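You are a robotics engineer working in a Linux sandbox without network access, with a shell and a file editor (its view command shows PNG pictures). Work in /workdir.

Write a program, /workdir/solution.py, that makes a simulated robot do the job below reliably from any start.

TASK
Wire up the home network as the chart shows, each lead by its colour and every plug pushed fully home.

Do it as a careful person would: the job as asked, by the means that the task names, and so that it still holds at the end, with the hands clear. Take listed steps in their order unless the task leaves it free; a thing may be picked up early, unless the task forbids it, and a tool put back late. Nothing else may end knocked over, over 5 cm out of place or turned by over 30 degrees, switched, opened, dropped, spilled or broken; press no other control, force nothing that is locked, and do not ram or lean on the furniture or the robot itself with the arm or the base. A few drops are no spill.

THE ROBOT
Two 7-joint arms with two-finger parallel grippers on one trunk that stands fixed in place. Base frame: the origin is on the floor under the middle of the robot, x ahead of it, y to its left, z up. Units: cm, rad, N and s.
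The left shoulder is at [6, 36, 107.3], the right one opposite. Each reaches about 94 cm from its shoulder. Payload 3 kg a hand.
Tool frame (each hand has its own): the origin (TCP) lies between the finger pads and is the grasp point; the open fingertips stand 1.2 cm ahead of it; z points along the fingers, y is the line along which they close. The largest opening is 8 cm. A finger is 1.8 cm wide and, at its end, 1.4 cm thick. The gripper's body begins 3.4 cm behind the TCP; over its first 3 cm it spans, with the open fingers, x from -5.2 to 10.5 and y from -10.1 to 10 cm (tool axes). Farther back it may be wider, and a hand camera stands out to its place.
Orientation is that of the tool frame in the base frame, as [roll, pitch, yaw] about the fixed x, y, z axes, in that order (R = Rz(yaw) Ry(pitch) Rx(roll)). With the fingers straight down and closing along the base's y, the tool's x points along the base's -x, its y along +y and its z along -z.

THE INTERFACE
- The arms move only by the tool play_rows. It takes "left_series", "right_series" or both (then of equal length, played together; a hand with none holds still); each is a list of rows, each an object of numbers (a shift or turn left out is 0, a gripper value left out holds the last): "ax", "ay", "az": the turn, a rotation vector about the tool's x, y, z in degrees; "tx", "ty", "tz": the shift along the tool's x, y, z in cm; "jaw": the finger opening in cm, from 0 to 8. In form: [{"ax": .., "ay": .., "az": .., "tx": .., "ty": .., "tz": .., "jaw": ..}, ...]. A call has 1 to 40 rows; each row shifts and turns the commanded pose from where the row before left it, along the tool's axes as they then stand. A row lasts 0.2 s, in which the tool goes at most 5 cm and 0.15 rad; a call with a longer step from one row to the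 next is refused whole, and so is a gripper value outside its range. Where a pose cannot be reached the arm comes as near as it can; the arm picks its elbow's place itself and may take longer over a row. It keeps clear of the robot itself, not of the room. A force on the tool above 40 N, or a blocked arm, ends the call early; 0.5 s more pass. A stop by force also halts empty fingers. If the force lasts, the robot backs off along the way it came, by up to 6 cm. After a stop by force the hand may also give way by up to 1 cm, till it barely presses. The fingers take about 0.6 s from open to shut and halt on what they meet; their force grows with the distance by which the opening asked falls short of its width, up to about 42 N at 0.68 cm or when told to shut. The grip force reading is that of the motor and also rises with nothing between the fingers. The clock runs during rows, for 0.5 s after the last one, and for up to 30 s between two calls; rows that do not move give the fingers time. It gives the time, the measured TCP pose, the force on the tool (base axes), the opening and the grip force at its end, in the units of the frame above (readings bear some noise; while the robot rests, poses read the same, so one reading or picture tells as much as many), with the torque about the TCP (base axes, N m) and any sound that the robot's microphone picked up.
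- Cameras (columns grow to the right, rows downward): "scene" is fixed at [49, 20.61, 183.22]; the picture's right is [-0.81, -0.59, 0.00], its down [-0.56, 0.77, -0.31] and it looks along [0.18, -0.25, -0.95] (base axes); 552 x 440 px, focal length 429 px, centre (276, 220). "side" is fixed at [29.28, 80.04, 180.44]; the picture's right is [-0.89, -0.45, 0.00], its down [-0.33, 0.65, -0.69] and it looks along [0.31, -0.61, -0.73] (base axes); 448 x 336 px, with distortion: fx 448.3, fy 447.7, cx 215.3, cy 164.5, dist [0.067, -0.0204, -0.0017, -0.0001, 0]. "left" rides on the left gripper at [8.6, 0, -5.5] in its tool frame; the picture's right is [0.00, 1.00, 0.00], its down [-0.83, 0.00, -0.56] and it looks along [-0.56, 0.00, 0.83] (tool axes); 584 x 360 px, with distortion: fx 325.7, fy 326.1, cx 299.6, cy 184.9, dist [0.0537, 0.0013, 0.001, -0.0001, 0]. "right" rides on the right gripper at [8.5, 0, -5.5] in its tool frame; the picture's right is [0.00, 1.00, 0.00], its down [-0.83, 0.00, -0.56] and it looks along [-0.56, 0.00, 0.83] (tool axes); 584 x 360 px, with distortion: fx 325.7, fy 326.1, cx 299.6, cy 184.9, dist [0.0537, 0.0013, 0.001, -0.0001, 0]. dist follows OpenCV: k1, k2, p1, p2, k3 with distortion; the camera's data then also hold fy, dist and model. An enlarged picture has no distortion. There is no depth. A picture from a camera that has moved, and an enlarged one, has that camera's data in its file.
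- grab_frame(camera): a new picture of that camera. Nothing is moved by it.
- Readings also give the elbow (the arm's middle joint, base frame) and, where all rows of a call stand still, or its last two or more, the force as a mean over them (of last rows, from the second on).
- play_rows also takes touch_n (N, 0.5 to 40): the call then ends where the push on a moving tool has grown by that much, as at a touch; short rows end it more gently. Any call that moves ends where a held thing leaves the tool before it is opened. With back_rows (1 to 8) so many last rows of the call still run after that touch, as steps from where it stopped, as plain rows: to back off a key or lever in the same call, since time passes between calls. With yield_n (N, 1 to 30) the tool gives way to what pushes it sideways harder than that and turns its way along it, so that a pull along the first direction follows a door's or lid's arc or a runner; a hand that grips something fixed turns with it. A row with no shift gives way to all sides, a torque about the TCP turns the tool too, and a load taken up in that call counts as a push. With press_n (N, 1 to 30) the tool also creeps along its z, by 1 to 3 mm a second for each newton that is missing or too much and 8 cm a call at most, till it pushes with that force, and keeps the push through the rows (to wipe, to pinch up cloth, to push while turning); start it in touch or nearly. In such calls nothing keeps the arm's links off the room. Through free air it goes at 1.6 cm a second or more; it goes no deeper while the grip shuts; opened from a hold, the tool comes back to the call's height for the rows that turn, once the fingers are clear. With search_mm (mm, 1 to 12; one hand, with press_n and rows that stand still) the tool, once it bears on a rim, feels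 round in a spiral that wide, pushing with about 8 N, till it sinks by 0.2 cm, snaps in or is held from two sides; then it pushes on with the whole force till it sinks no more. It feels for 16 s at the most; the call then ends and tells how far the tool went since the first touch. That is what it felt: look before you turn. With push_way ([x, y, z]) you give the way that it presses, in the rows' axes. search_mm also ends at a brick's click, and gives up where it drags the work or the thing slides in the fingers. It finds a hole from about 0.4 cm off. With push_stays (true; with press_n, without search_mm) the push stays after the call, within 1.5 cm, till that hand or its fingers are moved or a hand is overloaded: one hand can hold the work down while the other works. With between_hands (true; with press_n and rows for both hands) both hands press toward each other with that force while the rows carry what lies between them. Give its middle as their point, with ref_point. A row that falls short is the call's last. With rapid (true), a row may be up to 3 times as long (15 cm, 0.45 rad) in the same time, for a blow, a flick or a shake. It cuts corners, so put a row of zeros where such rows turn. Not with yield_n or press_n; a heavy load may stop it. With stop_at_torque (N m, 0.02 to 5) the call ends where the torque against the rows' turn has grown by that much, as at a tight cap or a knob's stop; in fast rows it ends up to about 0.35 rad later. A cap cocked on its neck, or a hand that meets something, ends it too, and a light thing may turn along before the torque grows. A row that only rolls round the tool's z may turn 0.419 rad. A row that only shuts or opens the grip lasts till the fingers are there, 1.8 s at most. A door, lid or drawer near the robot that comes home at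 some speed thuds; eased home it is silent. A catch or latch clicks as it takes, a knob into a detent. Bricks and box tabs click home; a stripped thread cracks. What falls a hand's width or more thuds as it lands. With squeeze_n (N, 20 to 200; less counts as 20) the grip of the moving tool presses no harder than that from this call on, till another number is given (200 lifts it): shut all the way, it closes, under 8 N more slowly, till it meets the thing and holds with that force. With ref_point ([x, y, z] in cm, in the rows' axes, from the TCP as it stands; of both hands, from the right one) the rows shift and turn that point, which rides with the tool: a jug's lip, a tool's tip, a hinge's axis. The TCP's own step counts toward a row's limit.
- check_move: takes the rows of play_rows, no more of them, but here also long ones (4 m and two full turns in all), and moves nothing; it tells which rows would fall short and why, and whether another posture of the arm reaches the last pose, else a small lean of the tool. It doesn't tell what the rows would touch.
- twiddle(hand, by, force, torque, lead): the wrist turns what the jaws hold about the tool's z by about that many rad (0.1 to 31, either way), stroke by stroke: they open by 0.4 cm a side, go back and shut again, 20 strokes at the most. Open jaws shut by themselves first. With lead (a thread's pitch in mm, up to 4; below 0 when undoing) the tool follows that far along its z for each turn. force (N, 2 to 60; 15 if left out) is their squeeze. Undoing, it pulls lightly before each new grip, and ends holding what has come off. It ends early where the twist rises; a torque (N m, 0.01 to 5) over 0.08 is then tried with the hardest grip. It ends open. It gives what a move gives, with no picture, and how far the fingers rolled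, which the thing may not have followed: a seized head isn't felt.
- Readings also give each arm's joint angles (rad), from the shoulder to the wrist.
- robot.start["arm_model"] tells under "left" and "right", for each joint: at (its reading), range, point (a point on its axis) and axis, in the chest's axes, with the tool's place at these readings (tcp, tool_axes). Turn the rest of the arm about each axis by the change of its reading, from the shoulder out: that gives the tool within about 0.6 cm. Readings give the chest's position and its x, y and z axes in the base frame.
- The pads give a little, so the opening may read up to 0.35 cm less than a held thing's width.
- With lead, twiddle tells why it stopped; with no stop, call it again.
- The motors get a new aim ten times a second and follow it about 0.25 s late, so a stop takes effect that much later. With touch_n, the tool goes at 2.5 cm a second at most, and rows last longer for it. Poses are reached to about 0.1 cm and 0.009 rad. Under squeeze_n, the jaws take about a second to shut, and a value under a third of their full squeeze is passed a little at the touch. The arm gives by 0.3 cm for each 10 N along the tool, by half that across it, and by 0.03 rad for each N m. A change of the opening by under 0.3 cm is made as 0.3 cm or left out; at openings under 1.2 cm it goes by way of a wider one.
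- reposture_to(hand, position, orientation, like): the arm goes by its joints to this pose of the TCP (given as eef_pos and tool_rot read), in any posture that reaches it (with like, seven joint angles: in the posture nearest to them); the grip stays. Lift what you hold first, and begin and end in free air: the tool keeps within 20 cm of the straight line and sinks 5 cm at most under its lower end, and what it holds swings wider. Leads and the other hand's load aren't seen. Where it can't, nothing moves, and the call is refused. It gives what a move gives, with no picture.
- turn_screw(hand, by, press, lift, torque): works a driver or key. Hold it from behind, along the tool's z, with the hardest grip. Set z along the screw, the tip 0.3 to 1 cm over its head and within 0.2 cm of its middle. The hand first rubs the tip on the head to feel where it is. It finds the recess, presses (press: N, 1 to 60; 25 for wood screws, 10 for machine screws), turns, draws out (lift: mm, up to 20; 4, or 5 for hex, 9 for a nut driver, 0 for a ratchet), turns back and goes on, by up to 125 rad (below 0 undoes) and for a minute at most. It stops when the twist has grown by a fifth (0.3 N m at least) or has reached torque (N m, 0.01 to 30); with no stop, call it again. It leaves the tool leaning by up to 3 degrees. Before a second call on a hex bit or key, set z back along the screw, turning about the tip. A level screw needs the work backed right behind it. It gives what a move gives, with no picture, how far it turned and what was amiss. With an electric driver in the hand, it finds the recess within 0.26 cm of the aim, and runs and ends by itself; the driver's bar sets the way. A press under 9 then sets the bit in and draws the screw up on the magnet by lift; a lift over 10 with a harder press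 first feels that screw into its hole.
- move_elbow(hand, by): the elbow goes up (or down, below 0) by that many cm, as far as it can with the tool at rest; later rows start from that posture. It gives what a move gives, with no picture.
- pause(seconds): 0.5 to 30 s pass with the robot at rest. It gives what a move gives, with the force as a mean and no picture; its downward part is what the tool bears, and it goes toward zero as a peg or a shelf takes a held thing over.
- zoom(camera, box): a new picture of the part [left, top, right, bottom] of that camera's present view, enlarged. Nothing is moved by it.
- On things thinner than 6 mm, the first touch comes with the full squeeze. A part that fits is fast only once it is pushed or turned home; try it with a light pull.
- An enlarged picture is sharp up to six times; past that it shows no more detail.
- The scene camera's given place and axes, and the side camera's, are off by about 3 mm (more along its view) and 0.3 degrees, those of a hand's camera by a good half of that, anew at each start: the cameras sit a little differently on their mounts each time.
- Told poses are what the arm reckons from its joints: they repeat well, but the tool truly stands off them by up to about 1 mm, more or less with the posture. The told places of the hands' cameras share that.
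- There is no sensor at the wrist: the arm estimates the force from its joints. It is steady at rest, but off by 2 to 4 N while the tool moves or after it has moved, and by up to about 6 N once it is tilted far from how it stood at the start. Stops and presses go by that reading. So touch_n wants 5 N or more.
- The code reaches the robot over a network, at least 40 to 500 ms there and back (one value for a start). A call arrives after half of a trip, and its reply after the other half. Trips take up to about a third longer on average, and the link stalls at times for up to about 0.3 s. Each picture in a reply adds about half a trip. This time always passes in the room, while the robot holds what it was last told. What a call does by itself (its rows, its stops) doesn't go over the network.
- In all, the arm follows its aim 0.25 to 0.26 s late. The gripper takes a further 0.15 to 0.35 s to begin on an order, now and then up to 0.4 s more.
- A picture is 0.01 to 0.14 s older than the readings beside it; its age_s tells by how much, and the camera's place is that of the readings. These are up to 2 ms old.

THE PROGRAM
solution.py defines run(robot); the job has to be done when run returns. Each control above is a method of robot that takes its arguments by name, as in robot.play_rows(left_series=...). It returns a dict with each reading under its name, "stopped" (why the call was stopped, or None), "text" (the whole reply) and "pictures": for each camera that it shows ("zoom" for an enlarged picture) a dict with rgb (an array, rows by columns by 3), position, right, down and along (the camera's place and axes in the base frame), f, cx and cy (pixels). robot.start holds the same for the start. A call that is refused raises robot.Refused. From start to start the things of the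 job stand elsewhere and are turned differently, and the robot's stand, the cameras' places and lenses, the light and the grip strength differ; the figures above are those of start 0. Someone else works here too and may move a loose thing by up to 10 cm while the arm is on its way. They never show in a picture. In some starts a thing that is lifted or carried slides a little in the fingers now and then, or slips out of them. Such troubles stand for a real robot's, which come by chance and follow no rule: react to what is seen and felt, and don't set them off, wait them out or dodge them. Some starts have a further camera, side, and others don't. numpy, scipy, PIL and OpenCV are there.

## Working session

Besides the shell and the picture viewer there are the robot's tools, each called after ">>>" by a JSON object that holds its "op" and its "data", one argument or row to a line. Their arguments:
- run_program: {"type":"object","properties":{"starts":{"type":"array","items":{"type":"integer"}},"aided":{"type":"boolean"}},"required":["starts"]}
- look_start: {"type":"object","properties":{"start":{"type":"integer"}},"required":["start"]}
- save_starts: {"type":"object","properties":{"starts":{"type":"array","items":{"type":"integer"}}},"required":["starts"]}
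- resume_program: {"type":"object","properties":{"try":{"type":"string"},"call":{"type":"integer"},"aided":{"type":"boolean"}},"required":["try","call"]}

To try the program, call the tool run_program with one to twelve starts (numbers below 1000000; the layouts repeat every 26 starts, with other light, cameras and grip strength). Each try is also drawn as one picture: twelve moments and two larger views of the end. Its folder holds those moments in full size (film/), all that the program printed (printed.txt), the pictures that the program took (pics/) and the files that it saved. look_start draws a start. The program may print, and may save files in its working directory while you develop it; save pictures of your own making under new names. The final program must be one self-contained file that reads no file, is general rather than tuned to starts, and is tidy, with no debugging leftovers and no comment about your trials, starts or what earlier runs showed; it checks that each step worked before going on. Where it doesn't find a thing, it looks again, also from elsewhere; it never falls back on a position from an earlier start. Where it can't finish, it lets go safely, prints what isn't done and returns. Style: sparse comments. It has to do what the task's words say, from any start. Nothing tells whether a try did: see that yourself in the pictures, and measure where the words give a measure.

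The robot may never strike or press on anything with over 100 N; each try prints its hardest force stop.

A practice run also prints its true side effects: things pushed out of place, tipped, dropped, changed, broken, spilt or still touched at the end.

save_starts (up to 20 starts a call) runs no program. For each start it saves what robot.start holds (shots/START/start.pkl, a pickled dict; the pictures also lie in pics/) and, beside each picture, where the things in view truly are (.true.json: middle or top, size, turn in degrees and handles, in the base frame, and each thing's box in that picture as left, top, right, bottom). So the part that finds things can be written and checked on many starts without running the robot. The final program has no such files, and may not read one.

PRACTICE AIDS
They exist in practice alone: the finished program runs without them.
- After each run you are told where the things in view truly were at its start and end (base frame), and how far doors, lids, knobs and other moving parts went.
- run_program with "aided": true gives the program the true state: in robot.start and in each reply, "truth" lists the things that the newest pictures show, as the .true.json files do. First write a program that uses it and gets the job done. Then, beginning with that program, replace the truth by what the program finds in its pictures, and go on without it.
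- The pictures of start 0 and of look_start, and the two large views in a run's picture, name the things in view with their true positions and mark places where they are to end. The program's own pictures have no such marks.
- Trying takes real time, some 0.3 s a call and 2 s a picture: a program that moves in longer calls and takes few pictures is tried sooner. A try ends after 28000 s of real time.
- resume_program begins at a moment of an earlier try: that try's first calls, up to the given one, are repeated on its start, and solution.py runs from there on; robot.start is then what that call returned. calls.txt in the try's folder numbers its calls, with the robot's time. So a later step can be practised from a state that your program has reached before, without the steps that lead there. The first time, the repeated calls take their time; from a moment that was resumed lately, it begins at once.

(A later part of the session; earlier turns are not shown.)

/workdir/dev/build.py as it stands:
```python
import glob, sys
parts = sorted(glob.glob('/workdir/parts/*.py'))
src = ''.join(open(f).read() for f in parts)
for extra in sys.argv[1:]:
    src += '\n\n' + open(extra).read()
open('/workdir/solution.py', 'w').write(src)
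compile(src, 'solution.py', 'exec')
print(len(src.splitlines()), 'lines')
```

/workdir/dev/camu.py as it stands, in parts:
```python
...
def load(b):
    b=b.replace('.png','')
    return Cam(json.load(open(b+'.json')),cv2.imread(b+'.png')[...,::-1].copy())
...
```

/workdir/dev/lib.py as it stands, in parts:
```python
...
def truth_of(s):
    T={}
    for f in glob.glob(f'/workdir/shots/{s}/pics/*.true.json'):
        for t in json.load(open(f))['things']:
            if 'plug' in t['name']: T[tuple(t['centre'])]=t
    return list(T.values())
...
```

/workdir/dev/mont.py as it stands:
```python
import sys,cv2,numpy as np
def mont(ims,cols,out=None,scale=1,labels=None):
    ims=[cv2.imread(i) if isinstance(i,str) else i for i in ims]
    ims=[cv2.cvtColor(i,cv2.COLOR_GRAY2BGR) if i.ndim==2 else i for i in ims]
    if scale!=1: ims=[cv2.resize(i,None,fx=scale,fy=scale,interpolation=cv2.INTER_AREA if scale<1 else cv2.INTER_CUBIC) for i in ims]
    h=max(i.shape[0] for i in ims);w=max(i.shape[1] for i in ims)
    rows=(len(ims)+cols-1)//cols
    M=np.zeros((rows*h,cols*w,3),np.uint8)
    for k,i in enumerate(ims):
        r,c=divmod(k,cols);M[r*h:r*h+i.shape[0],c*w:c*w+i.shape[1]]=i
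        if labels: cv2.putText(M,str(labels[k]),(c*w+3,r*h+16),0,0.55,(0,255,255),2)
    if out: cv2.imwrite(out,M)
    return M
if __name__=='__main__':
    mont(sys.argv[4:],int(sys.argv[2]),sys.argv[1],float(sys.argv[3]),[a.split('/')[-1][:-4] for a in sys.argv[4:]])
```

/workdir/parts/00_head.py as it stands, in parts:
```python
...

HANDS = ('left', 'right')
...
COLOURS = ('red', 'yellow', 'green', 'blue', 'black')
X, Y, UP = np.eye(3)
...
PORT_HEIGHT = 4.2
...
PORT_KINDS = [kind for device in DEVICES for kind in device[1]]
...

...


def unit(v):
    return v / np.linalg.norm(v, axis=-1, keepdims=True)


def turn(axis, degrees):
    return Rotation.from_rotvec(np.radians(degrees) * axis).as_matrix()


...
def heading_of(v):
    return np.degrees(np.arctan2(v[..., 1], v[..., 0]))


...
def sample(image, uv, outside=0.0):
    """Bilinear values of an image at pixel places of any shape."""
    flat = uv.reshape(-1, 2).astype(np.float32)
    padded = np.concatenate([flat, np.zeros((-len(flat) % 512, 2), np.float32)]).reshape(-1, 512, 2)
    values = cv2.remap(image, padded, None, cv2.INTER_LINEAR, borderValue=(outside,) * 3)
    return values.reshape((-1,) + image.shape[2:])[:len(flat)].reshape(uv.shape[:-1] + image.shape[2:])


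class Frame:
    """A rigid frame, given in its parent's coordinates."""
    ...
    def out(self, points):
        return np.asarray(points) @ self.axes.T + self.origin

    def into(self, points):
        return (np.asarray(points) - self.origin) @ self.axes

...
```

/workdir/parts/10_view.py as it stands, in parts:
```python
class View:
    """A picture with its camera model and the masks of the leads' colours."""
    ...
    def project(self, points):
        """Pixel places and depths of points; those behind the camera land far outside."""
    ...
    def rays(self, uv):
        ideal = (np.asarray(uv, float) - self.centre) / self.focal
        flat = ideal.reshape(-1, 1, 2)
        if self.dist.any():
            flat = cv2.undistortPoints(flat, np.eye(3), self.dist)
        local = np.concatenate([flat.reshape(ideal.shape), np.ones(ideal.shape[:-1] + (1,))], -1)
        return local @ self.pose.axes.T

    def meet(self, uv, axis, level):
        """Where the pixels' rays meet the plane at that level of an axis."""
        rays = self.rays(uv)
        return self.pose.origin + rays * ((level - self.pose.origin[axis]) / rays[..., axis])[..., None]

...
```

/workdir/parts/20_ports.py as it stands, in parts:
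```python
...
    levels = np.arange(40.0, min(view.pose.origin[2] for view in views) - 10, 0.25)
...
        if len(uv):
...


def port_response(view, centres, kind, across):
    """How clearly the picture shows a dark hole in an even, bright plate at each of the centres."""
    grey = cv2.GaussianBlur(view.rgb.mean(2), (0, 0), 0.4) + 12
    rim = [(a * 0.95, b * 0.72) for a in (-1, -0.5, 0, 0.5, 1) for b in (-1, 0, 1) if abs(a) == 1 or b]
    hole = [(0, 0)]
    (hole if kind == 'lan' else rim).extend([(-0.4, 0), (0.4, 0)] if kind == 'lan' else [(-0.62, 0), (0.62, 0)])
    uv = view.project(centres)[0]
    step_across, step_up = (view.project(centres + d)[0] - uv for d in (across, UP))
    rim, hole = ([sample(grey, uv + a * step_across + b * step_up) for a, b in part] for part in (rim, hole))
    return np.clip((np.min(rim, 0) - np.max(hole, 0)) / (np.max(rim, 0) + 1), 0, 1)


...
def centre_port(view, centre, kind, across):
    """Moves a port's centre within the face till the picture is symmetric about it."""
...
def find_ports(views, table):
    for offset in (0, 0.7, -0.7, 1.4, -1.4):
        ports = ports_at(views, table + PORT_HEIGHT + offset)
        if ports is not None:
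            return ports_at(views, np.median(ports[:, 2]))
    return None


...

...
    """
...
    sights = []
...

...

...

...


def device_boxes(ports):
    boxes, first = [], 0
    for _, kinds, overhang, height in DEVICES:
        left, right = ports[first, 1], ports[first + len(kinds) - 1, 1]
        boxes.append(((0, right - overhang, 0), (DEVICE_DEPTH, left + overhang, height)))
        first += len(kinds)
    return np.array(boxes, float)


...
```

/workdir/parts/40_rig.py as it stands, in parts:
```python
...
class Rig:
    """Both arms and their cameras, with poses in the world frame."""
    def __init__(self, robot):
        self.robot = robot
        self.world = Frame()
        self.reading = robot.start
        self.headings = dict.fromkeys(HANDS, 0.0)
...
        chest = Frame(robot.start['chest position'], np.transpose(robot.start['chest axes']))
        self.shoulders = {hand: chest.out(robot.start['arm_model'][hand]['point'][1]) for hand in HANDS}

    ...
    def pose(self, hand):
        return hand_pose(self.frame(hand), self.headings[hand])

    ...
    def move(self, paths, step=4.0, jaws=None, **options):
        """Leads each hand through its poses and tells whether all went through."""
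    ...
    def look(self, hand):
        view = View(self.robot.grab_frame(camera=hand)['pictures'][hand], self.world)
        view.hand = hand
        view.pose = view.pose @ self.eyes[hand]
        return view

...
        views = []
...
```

>>> {"op": "run_program", "data": {
  "starts": [0,1,2,3]
}}

```text
start 0: the program ran to its end; ended at 93 s after 55 calls; force stops 0; side effects: none; picture: runs/007_start0/film.png
truly, at the start (base frame, cm): red lead middle [72.6, 11.4, 74.3]; red plug middle [73.9, 30.5, 74.6], turned 0.0 degrees; red plug middle [73.9, -7.7, 74.6], turned 180.0 degrees; black lead middle [55.5, 14.7, 74.4]; black plug middle [58.9, 32.5, 74.6], turned 1.0 degrees; black plug middle [63.6, -1.3, 74.7], turned -154.0 degrees; yellow lead middle [61.3, 3.2, 74.3]; yellow plug middle [67.5, 21.2, 74.6], turned -11.0 degrees; yellow plug middle [60.8, -15.7, 74.6], turned -178.0 degrees; blue lead middle [67.8, -34.6, 74.3]; blue plug middle [68.6, -15.2, 74.6], turned 3.0 degrees; blue plug middle [70.9, -53.7, 74.6], turned -177.0 degrees; green lead middle [53.6, -35.0, 74.2]; green plug middle [56.9, -15.5, 74.6], turned 2.0 degrees; green plug middle [58.3, -54.1, 74.6], turned -178.0 degrees
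truly, at the end (base frame, cm): red lead middle [72.6, 11.4, 74.3]; red plug middle [73.9, 30.5, 74.6], turned 0.0 degrees; red plug middle [73.9, -7.7, 74.6], turned 180.0 degrees; black lead middle [55.5, 14.7, 74.4]; black plug middle [58.9, 32.5, 74.6], turned 1.0 degrees; black plug middle [63.6, -1.3, 74.7], turned -154.0 degrees; yellow lead middle [61.3, 3.2, 74.3]; yellow plug middle [67.5, 21.2, 74.6], turned -11.0 degrees; yellow plug middle [60.8, -15.7, 74.6], turned -178.0 degrees; blue lead middle [67.8, -34.6, 74.3]; blue plug middle [68.6, -15.2, 74.6], turned 3.0 degrees; blue plug middle [70.9, -53.7, 74.6], turned -177.0 degrees; green lead middle [53.6, -35.0, 74.2]; green plug middle [56.9, -15.5, 74.6], turned 2.0 degrees; green plug middle [58.3, -54.1, 74.6], turned -178.0 degrees
5  0.52 -0.38  2.08  0.03  0.62  1.85]  
grasp True 0.5 t8 [ 0.   -0.02 -0.02  0.22  0.2   0.09] [ 0.62  0.64 -0.35  2.05  0.07  0.54  1.85]  
port  True 0.2 t14 [ 0.01 -0.02  0.01 -0.09  0.08  0.09] [ 0.06  0.7  -0.    1.89 -0.02  0.38  0.07]  
home  True 0.4 t17 [ 0.04  0.02  0.03 -0.21 -0.18  0.09] [0.05 0.18 0.02 1.93 0.01 1.3  0.06]  
-- 90 10 -13 40 32
hover True 0.1 t21 [-0.02  0.02 -0.07  0.39 -0.09 -0.32] [ 0.26  0.51 -0.3   2.08 -0.05  0.56  1.61]  
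grasp True 0.3 t22 [ 0.02 -0.05  0.02 -0.18 -0.09  0.38] [ 0.24  0.64 -0.27  2.05 -0.03  0.48  1.6 ]  
port  True 0.1 t28 [-0.04  0.05  0.08 -0.03  0.2   0.09] [-0.03  0.7   0.09  1.89 -0.17  0.38  0.19]  
home  True 0.3 t31 [ 0.03  0.    0.    0.03 -0.18 -0.09] [-0.09  0.19  0.17  1.93 -0.01  1.3   0.08]  
-- 100 10 -18 31 25
hover True 0.2 t35 [ 0.02  0.09  0.01 -0.1  -0.2  -0.09] [ 0.19  0.42 -0.07  2.19 -0.24  0.6   2.07]  
grasp True 0.4 t37 [-0.   -0.05 -0.03 -0.1   0.2   0.09] [ 0.3   0.56 -0.17  2.16 -0.16  0.5   2.04]  
port  True 0.2 t43 [ 0.04  0.07  0.01  0.38  0.08 -0.21] [ 0.03  0.72  0.13  1.85 -0.27  0.41  0.36]  
home  True 0.4 t46 [-0.04 -0.14  0.02 -0.09  0.27 -0.03] [-0.14  0.18  0.23  1.93 -0.02  1.29  0.09]  
-- -90 15 -22 -12 6
hover True 0.2 t50 [-0.04  0.13 -0.14  0.01 -0.5  -0.21] [ 0.18  0.82  0.61  1.75 -0.43  0.56 -0.63]  
grasp True 0.3 t51 [-0.03  0.03 -0.04  0.01  0.24 -0.32] [ 0.23  0.93  0.55  1.71 -0.46  0.48 -0.62]  
port  True 0.1 t57 [-0.05 -0.1   0.11 -0.21  0.3   0.03] [ 0.38  0.84  0.05  1.64 -0.34  0.44  0.7 ]  
home  True 0.2 t60 [-0.21  0.06 -0.05  0.21  0.27 -0.03] [-0.07  0.17  0.15  1.94 -0.01  1.28  0.08]  
-- 100 22 -19 42 6
hover True 0.1 t65 [ 0.    0.   -0.01 -0.1   0.    0.49] [ 0.35  0.43 -0.38  2.23 -0.38  0.62  2.06]  
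grasp True 0.3 t67 [ 0.   -0.05 -0.04  0.07  0.12 -0.15] [ 0.49  0.61 -0.5   2.21 -0.21  0.48  1.99]  
port  True 0.2 t73 [-0.01  0.05  0.16 -0.03  0.23 -0.26] [ 0.51  0.83 -0.1   1.71 -0.35  0.27  0.77]  
home  True 0.3 t77 [-0.03 -0.02  0.03  0.03  0.1  -0.03] [-0.01  0.18  0.08  1.93  0.01  1.29  0.07]  
-- 100 30 -23 40 16
hover True 0.2 t82 [-0.12  0.03  0.14  0.19  0.19  0.32] [ 0.89  0.5  -0.83  2.35 -0.26  0.61  2.07]  
grasp True 0.3 t83 [ 0.08 -0.07 -0.09 -0.1  -0.21  0.09] [ 0.9   0.71 -0.8   2.32  0.01  0.48  1.93]  
port  True 0.2 t90 [-0.11 -0.07 -0.06 -0.32 -0.21  0.21] [ 0.6   0.79 -0.3   1.95 -0.01 -0.05  0.44]  
home  True 0.2 t93 [-0.17  0.   -0.04 -0.21  0.22 -0.09] [ 0.22  0.18 -0.16  1.94  0.04  1.28  0.04]

start 1: the program ran to its end; ended at 96 s after 55 calls; force stops 0; side effects: none; picture: runs/007_start1/film.png
truly, at the start (base frame, cm): red lead middle [66.8, 10.5, 74.3]; red plug middle [70.6, 29.3, 74.6], turned -8.0 degrees; red plug middle [65.6, -8.6, 74.6], turned 172.0 degrees; black lead middle [59.3, 19.3, 74.3]; black plug middle [64.3, 38.1, 74.6], turned -5.0 degrees; black plug middle [61.5, 0.0, 74.6], turned 176.0 degrees; yellow lead middle [58.5, 13.5, 74.4]; yellow plug middle [65.7, 31.3, 74.6], turned -18.0 degrees; yellow plug middle [55.6, -5.5, 74.6], turned 165.0 degrees; blue lead middle [69.8, -21.0, 74.3]; blue plug middle [68.6, -1.6, 74.6], turned 9.0 degrees; blue plug middle [74.9, -39.7, 74.6], turned -171.0 degrees; green lead middle [62.5, -34.8, 74.3]; green plug middle [62.0, -15.1, 74.6], turned 13.0 degrees; green plug middle [70.8, -52.7, 74.6], turned -167.0 degrees
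truly, at the end (base frame, cm): red lead middle [66.8, 10.5, 74.3]; red plug middle [70.6, 29.3, 74.6], turned -8.0 degrees; red plug middle [65.6, -8.6, 74.6], turned 172.0 degrees; black lead middle [59.3, 19.3, 74.3]; black plug middle [64.3, 38.1, 74.6], turned -5.0 degrees; black plug middle [61.5, 0.0, 74.6], turned 176.0 degrees; yellow lead middle [58.5, 13.5, 74.4]; yellow plug middle [65.7, 31.3, 74.6], turned -18.0 degrees; yellow plug middle [55.6, -5.5, 74.6], turned 165.0 degrees; blue lead middle [69.8, -21.0, 74.3]; blue plug middle [68.6, -1.6, 74.6], turned 9.0 degrees; blue plug middle [74.9, -39.7, 74.6], turned -171.0 degrees; green lead middle [62.5, -34.8, 74.3]; green plug middle [62.0, -15.1, 74.6], turned 13.0 degrees; green plug middle [70.8, -52.7, 74.6], turned -167.0 degrees
.38 -0.45  2.35 -0.5   0.47  1.94]  
grasp True 0.5 t9 [ 0.01  0.02 -0.06 -0.01 -0.23  0.09] [ 0.41  0.56 -0.5   2.32 -0.37  0.34  1.89]  
port  True 0.2 t15 [ 0.15  0.03 -0.08 -0.09 -0.11  0.21] [ 0.46  0.87  0.01  1.61 -0.51  0.36  0.91]  
home  True 0.2 t19 [-0.09  0.07 -0.01 -0.09 -0.13 -0.21] [-0.14  0.18  0.22  1.93 -0.02  1.29  0.09]  
-- 45 30 -23 37 2
hover True 0.4 t23 [ 0.03  0.02 -0.04  0.18 -0.03 -0.21] [ 0.89  0.45 -0.93  2.49 -1.18  0.03  2.03]  
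grasp True 0.2 t25 [-0.04  0.02 -0.03  0.3  -0.03 -0.09] [ 0.97  0.77 -0.98  2.44 -1.04 -0.2   2.09]  
port  True 0.4 t31 [-0.07 -0.04 -0.18 -0.38  0.02  0.38] [ 0.53  0.87 -0.1   1.64 -0.79  0.23  1.22]  
home  True 0.4 t35 [-0.07 -0.04 -0.01 -0.21 -0.01 -0.09] [-0.25  0.19  0.34  1.93 -0.04  1.29  0.1 ]  
-- -90 15 -21 2 14
hover True 0.2 t40 [ 0.17 -0.01  0.03  0.3  -0.22 -0.03] [-0.14  0.67  0.68  2.06 -0.39  0.45 -0.82]  
grasp True 0.4 t41 [-0.03  0.03  0.   -0.1  -0.05 -0.09] [-0.07  0.78  0.59  2.03 -0.45  0.37 -0.8 ]  
port  True 0.2 t48 [ 0.02 -0.03 -0.1   0.26  0.07 -0.26] [ 0.25  0.77  0.07  1.77 -0.35  0.36  0.61]  
home  True 0.4 t51 [ 0.03  0.02  0.14  0.03 -0.01 -0.03] [-0.12  0.18  0.2   1.92 -0.02  1.3   0.09]  
-- -90 10 -21 -5 32
hover True 0.2 t55 [-0.11  0.03 -0.18 -0.33 -0.2   0.32] [ 0.14  0.72  0.55  1.86 -0.39  0.58 -0.71]  
grasp True 0.5 t57 [-0.05  0.03  0.    0.3  -0.03 -0.26] [ 0.18  0.83  0.49  1.82 -0.42  0.51 -0.69]  
port  True 0.2 t63 [ 0.16 -0.07 -0.04 -0.21 -0.09 -0.09] [-0.04  0.71  0.09  1.88 -0.16  0.39  0.17]  
home  True 0.3 t66 [-0.07  0.03 -0.03 -0.09 -0.01 -0.09] [-0.09  0.18  0.17  1.93 -0.01  1.29  0.08]  
-- -90 22 -23 8 30
hover True 0.2 t70 [ 0.17 -0.01 -0.03  0.18 -0.23 -0.09] [-0.26  0.54  0.7   2.29  0.07  0.29 -1.29]  
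grasp True 0.4 t72 [-0.01 -0.01 -0.01  0.01  0.23  0.21] [-0.18  0.68  0.61  2.25  0.01  0.18 -1.29]  
port  True 0.2 t79 [ 0.05 -0.05  0.01 -0.21 -0.23  0.09] [ 0.17  0.7  -0.08  2.    0.04  0.06  0.08]  
home  True 0.4 t82 [-0.03 -0.02 -0.02 -0.09  0.39 -0.09] [ 0.14  0.18 -0.07  1.94  0.03  1.28  0.05]  
-- 45 22 -22 46 15
hover True 0.2 t85 [-0.1   0.03  0.09  0.13 -0.17 -0.03] [ 0.45  0.39 -0.64  2.52 -0.4   0.    1.06]  
grasp True 0.4 t87 [-0.05  0.03 -0.03  0.18 -0.23 -0.03] [ 0.38  0.58 -0.56  2.47 -0.35 -0.13  1.08]  
port  True 0.2 t93 [-0.12 -0.07 -0.25 -0.32 -0.34  0.61] [ 0.27  0.76  0.    1.84 -0.56  0.21  0.8 ]  
home  True 0.4 t96 [-0.08  0.09 -0.08  0.03  0.62 -0.32] [-0.24  0.18  0.32  1.94 -0.03  1.28  0.1 ]

start 2: the program ran to its end; ended at 96 s after 55 calls; force stops 0; side effects: none; picture: runs/007_start2/film.png
truly, at the start (base frame, cm): red lead middle [72.6, 23.6, 74.3]; red plug middle [73.2, 42.8, 74.6], turned 2.0 degrees; red plug middle [74.7, 4.6, 74.6], turned -178.0 degrees; black lead middle [58.4, 22.5, 74.4]; black plug middle [58.6, 41.9, 74.6], turned 10.0 degrees; black plug middle [65.3, 4.3, 74.6], turned -170.0 degrees; yellow lead middle [62.6, 12.1, 74.3]; yellow plug middle [67.2, 31.0, 74.6], turned -9.0 degrees; yellow plug middle [61.4, -7.2, 74.6], turned 171.0 degrees; blue lead middle [72.9, -32.6, 74.3]; blue plug middle [71.0, -13.3, 74.6], turned 12.0 degrees; blue plug middle [78.7, -51.1, 74.6], turned -169.0 degrees; green lead middle [65.3, -27.2, 74.3]; green plug middle [65.4, -7.5, 74.6], turned 11.0 degrees; green plug middle [73.0, -45.3, 74.6], turned -169.0 degrees
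truly, at the end (base frame, cm): red lead middle [72.6, 23.6, 74.3]; red plug middle [73.2, 42.8, 74.6], turned 2.0 degrees; red plug middle [74.7, 4.6, 74.6], turned -178.0 degrees; black lead middle [58.4, 22.5, 74.4]; black plug middle [58.6, 41.9, 74.6], turned 10.0 degrees; black plug middle [65.3, 4.3, 74.6], turned -170.0 degrees; yellow lead middle [62.6, 12.1, 74.3]; yellow plug middle [67.2, 31.0, 74.6], turned -9.0 degrees; yellow plug middle [61.4, -7.2, 74.6], turned 171.0 degrees; blue lead middle [72.9, -32.6, 74.3]; blue plug middle [71.0, -13.3, 74.6], turned 12.0 degrees; blue plug middle [78.7, -51.1, 74.6], turned -169.0 degrees; green lead middle [65.3, -27.2, 74.3]; green plug middle [65.4, -7.5, 74.6], turned 11.0 degrees; green plug middle [73.0, -45.3, 74.6], turned -169.0 degrees
24  0.44 -0.27  2.19 -0.11  0.53  1.67]  
grasp True 0.5 t8 [-0.02  0.06 -0.06 -0.13  0.2  -0.03] [ 0.23  0.58 -0.26  2.16 -0.1   0.42  1.67]  
port  True 0.2 t14 [-0.04 -0.03 -0.03 -0.32 -0.09  0.09] [ 0.19  0.79  0.15  1.72 -0.33  0.5   0.55]  
home  True 0.3 t17 [-0.04 -0.02  0.03  0.61  0.1   0.09] [-0.14  0.18  0.22  1.93 -0.02  1.29  0.1 ]  
-- 100 22 -19 28 12
hover True 0.2 t22 [-0.01 -0.11  0.05 -0.39 -0.11  0.09] [ 0.86  0.52 -0.63  2.18 -0.07  0.7   2.07]  
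grasp True 0.3 t24 [-0.08  0.02 -0.07  0.13 -0.11  0.32] [ 0.94  0.71 -0.68  2.15  0.17  0.62  1.94]  
port  True 0.2 t30 [-0.05 -0.09  0.05 -0.03  0.    0.03] [ 0.61  0.8  -0.26  1.83  0.07  0.18  0.39]  
home  True 0.3 t34 [ 0.    0.06 -0.01 -0.32  0.39 -0.09] [ 0.34  0.18 -0.28  1.94  0.07  1.29  0.02]  
-- 90 30 -13 33 35
hover True 0.2 t38 [-0.05 -0.06  0.01 -0.07  0.19  0.09] [ 0.86  0.72 -0.73  1.99 -0.08  0.71  1.87]  
grasp True 0.3 t40 [-0.01  0.1  -0.05  0.05  0.08  0.09] [ 0.85  0.86 -0.71  1.96  0.02  0.63  1.84]  
port  True 0.2 t47 [-0.03 -0.01  0.02 -0.02  0.02  0.03] [ 0.05  0.72  0.    2.07  0.16 -0.17 -0.12]  
home  True 0.1 t50 [ 0.05  0.04 -0.02 -0.21  0.22 -0.38] [ 0.19  0.18 -0.13  1.93  0.04  1.29  0.04]  
-- 90 15 -17 24 36
hover True 0.3 t54 [0.03 0.09 0.01 0.27 0.24 0.02] [ 0.64  0.5  -0.38  2.11 -0.12  0.65  1.97]  
grasp True 0.1 t56 [-0.05  0.07  0.09 -0.07  0.01  0.02] [ 0.76  0.66 -0.48  2.09  0.08  0.55  1.85]  
port  True 0.3 t63 [-0.03 -0.09 -0.2  -0.09 -0.1  -0.09] [ 0.05  0.69 -0.04  1.95  0.1   0.24 -0.08]  
home  True 0.2 t66 [ 0.06 -0.08  0.07  0.09 -0.01 -0.09] [ 0.13  0.18 -0.06  1.93  0.03  1.29  0.06]  
-- 90 15 -16 42 25
hover True 0.2 t70 [ 0.   -0.01  0.02 -0.13  0.18  0.09] [ 0.37  0.48 -0.43  2.17 -0.14  0.53  1.68]  
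grasp True 0.4 t72 [-0.09  0.01 -0.02  0.27 -0.1   0.02] [ 0.34  0.62 -0.39  2.15 -0.1   0.43  1.68]  
port  True 0.2 t78 [ 0.   -0.02 -0.03 -0.44  0.13  0.09] [ 0.12  0.71  0.04  1.9  -0.23  0.27  0.36]  
home  True 0.4 t80 [ 0.04  0.02  0.03  0.15 -0.18 -0.21] [-0.07  0.18  0.15  1.93 -0.    1.3   0.08]  
-- -90 10 -19 6 14
hover True 0.1 t85 [-0.01  0.06 -0.1   0.13 -0.32  0.21] [ 0.01  0.58  0.48  2.06 -0.21  0.5  -0.98]  
grasp True 0.3 t86 [ 0.02 -0.04  0.01  0.07  0.08 -0.03] [ 0.05  0.7   0.42  2.02 -0.26  0.41 -0.96]  
port  True 0.2 t93 [ 0.05  0.04 -0.06 -0.49 -0.2  -0.02] [ 0.33  0.78 -0.01  1.72 -0.1   0.48  0.41]  
home  True 0.2 t96 [-0.14 -0.07 -0.01  0.09  0.1  -0.09] [ 0.08  0.18 -0.01  1.94  0.02  1.29  0.06]

start 3: the program ran to its end; ended at 99 s after 55 calls; force stops 0; side effects: none; picture: runs/007_start3/film.png
truly, at the start (base frame, cm): red lead middle [68.0, 22.8, 74.3]; red plug middle [69.8, 41.9, 74.6], turned -2.0 degrees; red plug middle [68.7, 3.7, 74.6], turned 178.0 degrees; black lead middle [59.8, 16.8, 74.3]; black plug middle [61.5, 36.2, 74.6], turned 5.0 degrees; black plug middle [65.1, -1.9, 74.6], turned -175.0 degrees; yellow lead middle [72.7, 32.3, 74.3]; yellow plug middle [75.1, 51.5, 74.6], turned -2.0 degrees; yellow plug middle [73.9, 12.9, 74.6], turned 178.0 degrees; blue lead middle [70.1, -23.0, 74.3]; blue plug middle [74.1, -4.0, 74.6], turned -6.0 degrees; blue plug middle [70.1, -42.4, 74.6], turned 174.0 degrees; green lead middle [55.3, -22.8, 74.3]; green plug middle [60.8, -3.9, 74.6], turned -4.0 degrees; green plug middle [57.8, -42.4, 74.6], turned 175.0 degrees
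truly, at the end (base frame, cm): red lead middle [68.0, 22.8, 74.3]; red plug middle [69.8, 41.9, 74.6], turned -2.0 degrees; red plug middle [68.7, 3.7, 74.6], turned 178.0 degrees; black lead middle [59.8, 16.8, 74.3]; black plug middle [61.5, 36.2, 74.6], turned 5.0 degrees; black plug middle [65.1, -1.9, 74.6], turned -175.0 degrees; yellow lead middle [72.7, 32.3, 74.3]; yellow plug middle [75.1, 51.5, 74.6], turned -2.0 degrees; yellow plug middle [73.9, 12.9, 74.6], turned 178.0 degrees; blue lead middle [70.1, -23.0, 74.3]; blue plug middle [74.1, -4.0, 74.6], turned -6.0 degrees; blue plug middle [70.1, -42.4, 74.6], turned 174.0 degrees; green lead middle [55.3, -22.8, 74.3]; green plug middle [60.8, -3.9, 74.6], turned -4.0 degrees; green plug middle [57.8, -42.4, 74.6], turned 175.0 degrees
16  0.26] [ 0.37  0.46 -0.36  2.16 -0.17  0.61  1.93]  
grasp True 0.6 t9 [-0.01  0.04  0.04  0.13  0.18 -0.09] [ 0.45  0.62 -0.43  2.13 -0.03  0.5   1.86]  
port  True 0.2 t15 [-0.11 -0.1  -0.06  0.03 -0.1   0.09] [ 0.38  0.8   0.    1.71 -0.25  0.4   0.6 ]  
home  True 0.3 t19 [ 0.05  0.2  -0.01 -0.21  0.1  -0.09] [-0.01  0.18  0.08  1.93  0.01  1.29  0.07]  
-- 100 22 -20 48 8
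hover True 0.2 t24 [ 0.03 -0.1  -0.01  0.19  0.06 -0.09] [ 0.26  0.42 -0.41  2.26 -0.43  0.56  2.  ]  
grasp True 0.3 t25 [-0.04  0.05 -0.05 -0.27 -0.11  0.09] [ 0.37  0.59 -0.5   2.24 -0.27  0.42  1.92]  
port  True 0.2 t32 [ 0.09  0.05 -0.03  0.21 -0.28  0.09] [ 0.4   0.81 -0.02  1.73 -0.48  0.28  0.84]  
home  True 0.3 t35 [ 0.02  0.05 -0.02 -0.21  0.1  -0.09] [-0.13  0.18  0.21  1.93 -0.02  1.29  0.08]  
-- -90 10 -22 15 36
hover True 0.2 t40 [ 0.03 -0.01 -0.05  0.18 -0.32 -0.03] [-0.18  0.45  0.53  2.29 -0.14  0.41 -1.14]  
grasp True 0.3 t41 [-0.05 -0.07 -0.04 -0.22  0.08  0.21] [-0.11  0.58  0.44  2.26 -0.22  0.3  -1.1 ]  
port  True 0.2 t47 [ 0.06  0.01 -0.06  0.09 -0.2  -0.32] [-0.02  0.7   0.02  1.89 -0.01  0.38  0.01]  
home  True 0.3 t50 [-0.07 -0.01  0.03  0.03  0.22  0.15] [0.03 0.18 0.04 1.93 0.01 1.29 0.07]  
-- 90 30 -14 39 26
hover True 0.2 t54 [ 0.03 -0.02 -0.03  0.1  -0.32 -0.02] [ 0.53  0.56 -0.49  2.08 -0.44  0.66  2.03]  
grasp True 0.3 t56 [-0.06  0.08 -0.06 -0.07  0.42  0.32] [ 0.65  0.75 -0.6   2.05 -0.24  0.55  1.94]  
port  True 0.2 t63 [-0.09 -0.01  0.   -0.21 -0.21 -0.32] [ 0.3   0.73 -0.17  2.04 -0.16 -0.14  0.36]  
home  True 0.1 t66 [-0.09 -0.11  0.    0.09  0.39  0.21] [0.01 0.17 0.07 1.94 0.01 1.28 0.07]  
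-- 100 30 -21 44 8
hover True 0.3 t71 [-0.09 -0.06 -0.03  0.13  0.02  0.32] [ 0.67  0.5  -0.69  2.27 -0.35  0.62  2.06]  
grasp True 0.3 t72 [ 0.06  0.04  0.07  0.02  0.19 -0.21] [ 0.74  0.71 -0.74  2.24 -0.12  0.49  1.95]  
port  True 0.2 t80 [-0.05 -0.02  0.11 -0.02  0.02 -0.09] [ 0.7   0.84 -0.33  1.82 -0.23  0.05  0.76]  
home  True 0.2 t84 [-0.07  0.06 -0.1  -0.09  0.1  -0.21] [ 0.11  0.18 -0.04  1.93  0.03  1.29  0.05]  
-- 100 10 -17 32 20
hover True 0.4 t88 [-0.03  0.    0.02 -0.21  0.2  -0.09] [ 0.39  0.43 -0.29  2.19 -0.09  0.59  1.95]  
grasp True 0.2 t90 [ 0.02  0.01  0.01  0.3  -0.32  0.21] [ 0.47  0.58 -0.35  2.16  0.07  0.49  1.86]  
port  True 0.4 t96 [-0.03 -0.06 -0.1  -0.21  0.08  0.32] [ 0.22  0.74  0.02  1.8  -0.15  0.43  0.36]  
home  True 0.3 t99 [-0.02  0.01  0.06 -0.03  0.1  -0.21] [0.01 0.18 0.07 1.93 0.01 1.29 0.07]
```

```bash
cd /workdir; python3 - <<'E'
s=open('parts/20_ports.py').read()
old=s[s.index('def table_height'):s.index('def port_response')]
new='''def lead_area(views):
    """The middle of the coloured leads, at the level where all pictures show them in the same place."""
    levels = np.arange(40.0, min(view.pose.origin[2] for view in views) - 10, 0.25)
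    places, votes = [], []
    for (a, b), colour in itertools.product(itertools.permutations(views, 2), COLOURS[:4]):
        uv = np.argwhere(a.masks[colour])[::4, ::-1]
        if len(uv):
            places.append(a.meet(uv, 2, levels[:, None]))
            votes.append(sample(cv2.GaussianBlur(b.masks[colour].astype(np.float32), (0, 0), 2), b.project(places[-1])[0]))
    if not votes:
        raise Stuck('no leads are in sight')
    places, votes = np.concatenate(places, 1), np.concatenate(votes, 1)
    best = np.argmax(votes.sum(1))
    agreed = places[best, votes[best] > 0.3 * votes[best].max()]
    return np.percentile(agreed, (10, 90), axis=0).mean(0) - 0.5 * UP


'''
s=s.replace(old,new)
old=s[s.index('def row_frame'):s.index('def device_boxes')]
new='''def calibrate(views, ports):
    """Fits a level row of ports, and how each hand's camera sits, to all sightings.

    Gives the row frame, the ports in it and each camera's correction.
    """
    across = unit(ports[0] - ports[-1])
    sights = []
    for view, (index, kind) in itertools.product(views, enumerate(PORT_KINDS)):
        centre = centre_port(view, ports[index], kind, across)
        if np.linalg.norm(centre - ports[index]) < 0.7 and port_response(view, centre, kind, across) > 0.15:
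            sights.append((view, index, unit(view.pose.into(centre))))

    def unpack(v):
        row = Frame(ports[0] - PORT_HEIGHT * UP + v[:3], turn(UP, heading_of(across) - 90 + v[3]))
        places = np.outer(np.r_[0, v[4:13] + (ports[1:] - ports[0]) @ across], Y) + PORT_HEIGHT * UP
        eyes = {hand: Frame(e[:3], Rotation.from_rotvec(e[3:], degrees=True).as_matrix())
                for hand, e in zip(HANDS, v[13:].reshape(2, 6))}
        return row, places, eyes

    def errors(v):
        row, places, eyes = unpack(v)
        misses = [np.cross(ray, (view.pose @ eyes[view.hand]).into(row.out(places[index]))) for view, index, ray in sights]
        return np.r_[np.ravel(misses) / 0.08, v[13:] / 0.17, v[:13] / 5]

    return unpack(least_squares(errors, np.zeros(25), loss='soft_l1').x)


'''
s=s.replace(old,new)
open('parts/20_ports.py','w').write(s)
s=open('parts/00_head.py').read()
s=s.replace('''def unit(v):''','''class Stuck(Exception):
    """The job can't be carried on."""


def unit(v):''')
open('parts/00_head.py','w').write(s)
s=open('parts/10_view.py').read()
s=s.replace("rays * ((level - self.pose.origin[axis]) / rays[..., axis])[..., None]","rays * ((level - self.pose.origin[axis]) / rays[..., axis])[..., None]")
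open('parts/10_view.py','w').write(s)
s=open('parts/40_rig.py').read()
s=s.replace("self.eye_shifts = {hand: np.zeros(3) for hand in HANDS}","self.eyes = {hand: Frame() for hand in HANDS}").replace("view.pose @ Frame(self.eye_shifts[hand])","view.pose @ self.eyes[hand]")
s+='''
    def look_from(self, middle, stations):
        """Pictures from both hands, held either side of the middle at each (ahead, apart, height, tilt)."""
        views = []
        for ahead, apart, height, tilt in stations:
            self.move({hand: [np.r_[middle + (ahead, SIDES[hand] * apart, height), 0, tilt, 0]] for hand in HANDS})
            views += [self.look(hand) for hand in HANDS]
        return views
'''
open('parts/40_rig.py','w').write(s)
s=open('parts/00_head.py').read()
s=s.replace("HANDS = ('left', 'right')\n","HANDS = ('left', 'right')\nSIDES = {'left': 1, 'right': -1}\n")
open('parts/00_head.py','w').write(s)
E
cat > dev/x2.py <<'E'
def run(robot):
    import time, pickle
    np.set_printoptions(precision=2, suppress=True, linewidth=200)
    rig = Rig(robot)
    middle = lead_area([View(p, Frame()) for p in robot.start['pictures'].values()])
    views = rig.look_from(middle, [(-8, 24, 26, 8), (-8, 34, 15, 18), (-8, 15, 15, 18)])
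    t = time.time()
    ports = find_ports(views, middle[2])
    row, places, eyes = calibrate(views, ports)
    print(middle, row.origin, '%.2f' % heading_of(row.axes[:, 0]), places[:, 1], [e.origin for e in eyes.values()], '%.1f' % (time.time() - t))
    rig.world = row; rig.eyes = eyes
    c = (places[0] + places[-1]) / 2 * Y
    rig.look_from(c, [(-25, 15, 40, 22), (-22, 15, 26, -10), (-30, 26, 26, 0), (-14, 36, 28, -15)])
    pickle.dump(dict(row=(row.origin, row.axes), places=places, eyes={h: (e.origin, e.axes) for h, e in eyes.items()}, truth=robot.start['truth']), open('cal.pkl', 'wb'))
E
python3 dev/build.py dev/x2.py; cd dev; python3 - <<'E'
from lib import *
for s in range(26):
    st=pickle.load(open(f'../shots/{s}/start.pkl','rb'))
    m=lead_area([View(p, Frame()) for p in st['pictures'].values()])
    T=np.array([t['centre'] for t in truth_of(s)])
    print(s,m,(T.min(0)+T.max(0))/2, end=' | ' if s%2==0 else '\n')
E
```

```text
680 lines
0 [65.42 -5.73 73.75] [ 65.4  -10.8   74.65] | 1 [62.59  7.04 74.5 ] [65.25 -7.3  74.6 ]
2 [67.9  -6.64 74.25] [68.65 -4.15 74.6 ] | 3 [68.55  4.41 73.  ] [66.45  4.55 74.6 ]
4 [65.06 21.15 74.25] [65.6   4.55 74.65] | 5 [ 69.93 -20.2   74.  ] [ 64.8  -13.05  74.6 ]
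6 [ 64.14 -11.77  74.25] [65.  -8.7 74.6] | 7 [72.45 16.64 74.  ] [66.55 -0.95 74.6 ]
8 [ 66.35 -15.56  74.  ] [66.25 -5.75 74.6 ] | 9 [71.73 -5.77 74.  ] [66.55 -1.15 74.6 ]
10 [70.52 10.43 74.25] [66.65 -8.15 74.6 ] | 11 [ 69.95 -15.42  73.75] [68.  -8.  74.6]
12 [ 66.91 -13.19  73.75] [67.25 -1.5  74.6 ] | 13 [70.11 -4.15 74.25] [65.6  -5.95 74.6 ]
14 [67.42 -4.32 74.25] [65.6  -3.95 74.6 ] | 15 [ 88.94 -20.41  74.25] [ 70.25 -17.2   74.6 ]
16 [66.1  10.5  73.75] [65.5  -4.55 74.6 ] | 17 [ 64.25 -11.76  73.5 ] [63.45 -5.6  74.6 ]
18 [ 65.79 -28.31  74.25] [ 64.35 -10.35  74.6 ] | 19 [69.38 -3.4  73.5 ] [63.7  -3.55 74.6 ]
20 [64.3  2.5 74. ] [ 64.5  -11.55  74.6 ] | 21 [71.72  1.98 74.25] [71.25  5.   74.6 ]
22 [66.08 -2.11 74.25] [66.4  -8.65 74.6 ] | 23 [69.12 -0.94 74.25] [65.8  -2.15 74.6 ]
24 [71.13 10.9  73.5 ] [ 67.25 -10.6   74.6 ] | 25 [ 64.94 -16.2   74.25] [ 65.3  -17.55  74.65]
```

```bash
cd /workdir; python3 - <<'E'
s=open('parts/20_ports.py').read()
s=s.replace("""    return np.percentile(agreed, (10, 90), axis=0).mean(0) - 0.5 * UP
""","""    return np.median(np.unique(np.round(agreed), axis=0)[:, 0]), levels[best] - 0.5
""").replace('"""The middle of the coloured leads, at the level where all pictures show them in the same place."""','"""How far ahead the coloured leads lie, and the level at which all pictures show them in the same place."""')
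open('parts/20_ports.py','w').write(s)
s=open('dev/x2.py').read()
s=s.replace("middle = lead_area([View(p, Frame()) for p in robot.start['pictures'].values()])","ahead, level = lead_area([View(p, Frame()) for p in robot.start['pictures'].values()]); middle = np.array([ahead, 0, level])").replace("(-8, 24, 26, 8), (-8, 34, 15, 18), (-8, 15, 15, 18)","(-8, 27, 25, 8), (-8, 38, 15, 18), (-8, 15, 15, 18)")
open('dev/x2.py','w').write(s)
E
python3 dev/build.py dev/x2.py; cd dev; python3 - <<'E'
from lib import *
print([tuple(map(float,lead_area([View(p, Frame()) for p in pickle.load(open(f'../shots/{s}/start.pkl','rb'))['pictures'].values()]))) for s in range(26)])
E
```

```text
680 lines
[(66.0, 73.75), (65.0, 74.5), (72.0, 74.25), (71.0, 73.0), (65.0, 74.25), (69.0, 74.0), (71.0, 74.25), (72.0, 74.0), (71.0, 74.0), (73.0, 74.0), (70.0, 74.25), (69.0, 73.75), (68.0, 73.75), (73.0, 74.25), (65.0, 74.25), (75.0, 74.25), (72.0, 73.75), (67.0, 73.5), (69.5, 74.25), (71.0, 73.5), (66.0, 74.0), (72.0, 74.25), (68.0, 74.25), (71.0, 74.25), (70.0, 73.5), (67.0, 74.25)]
```

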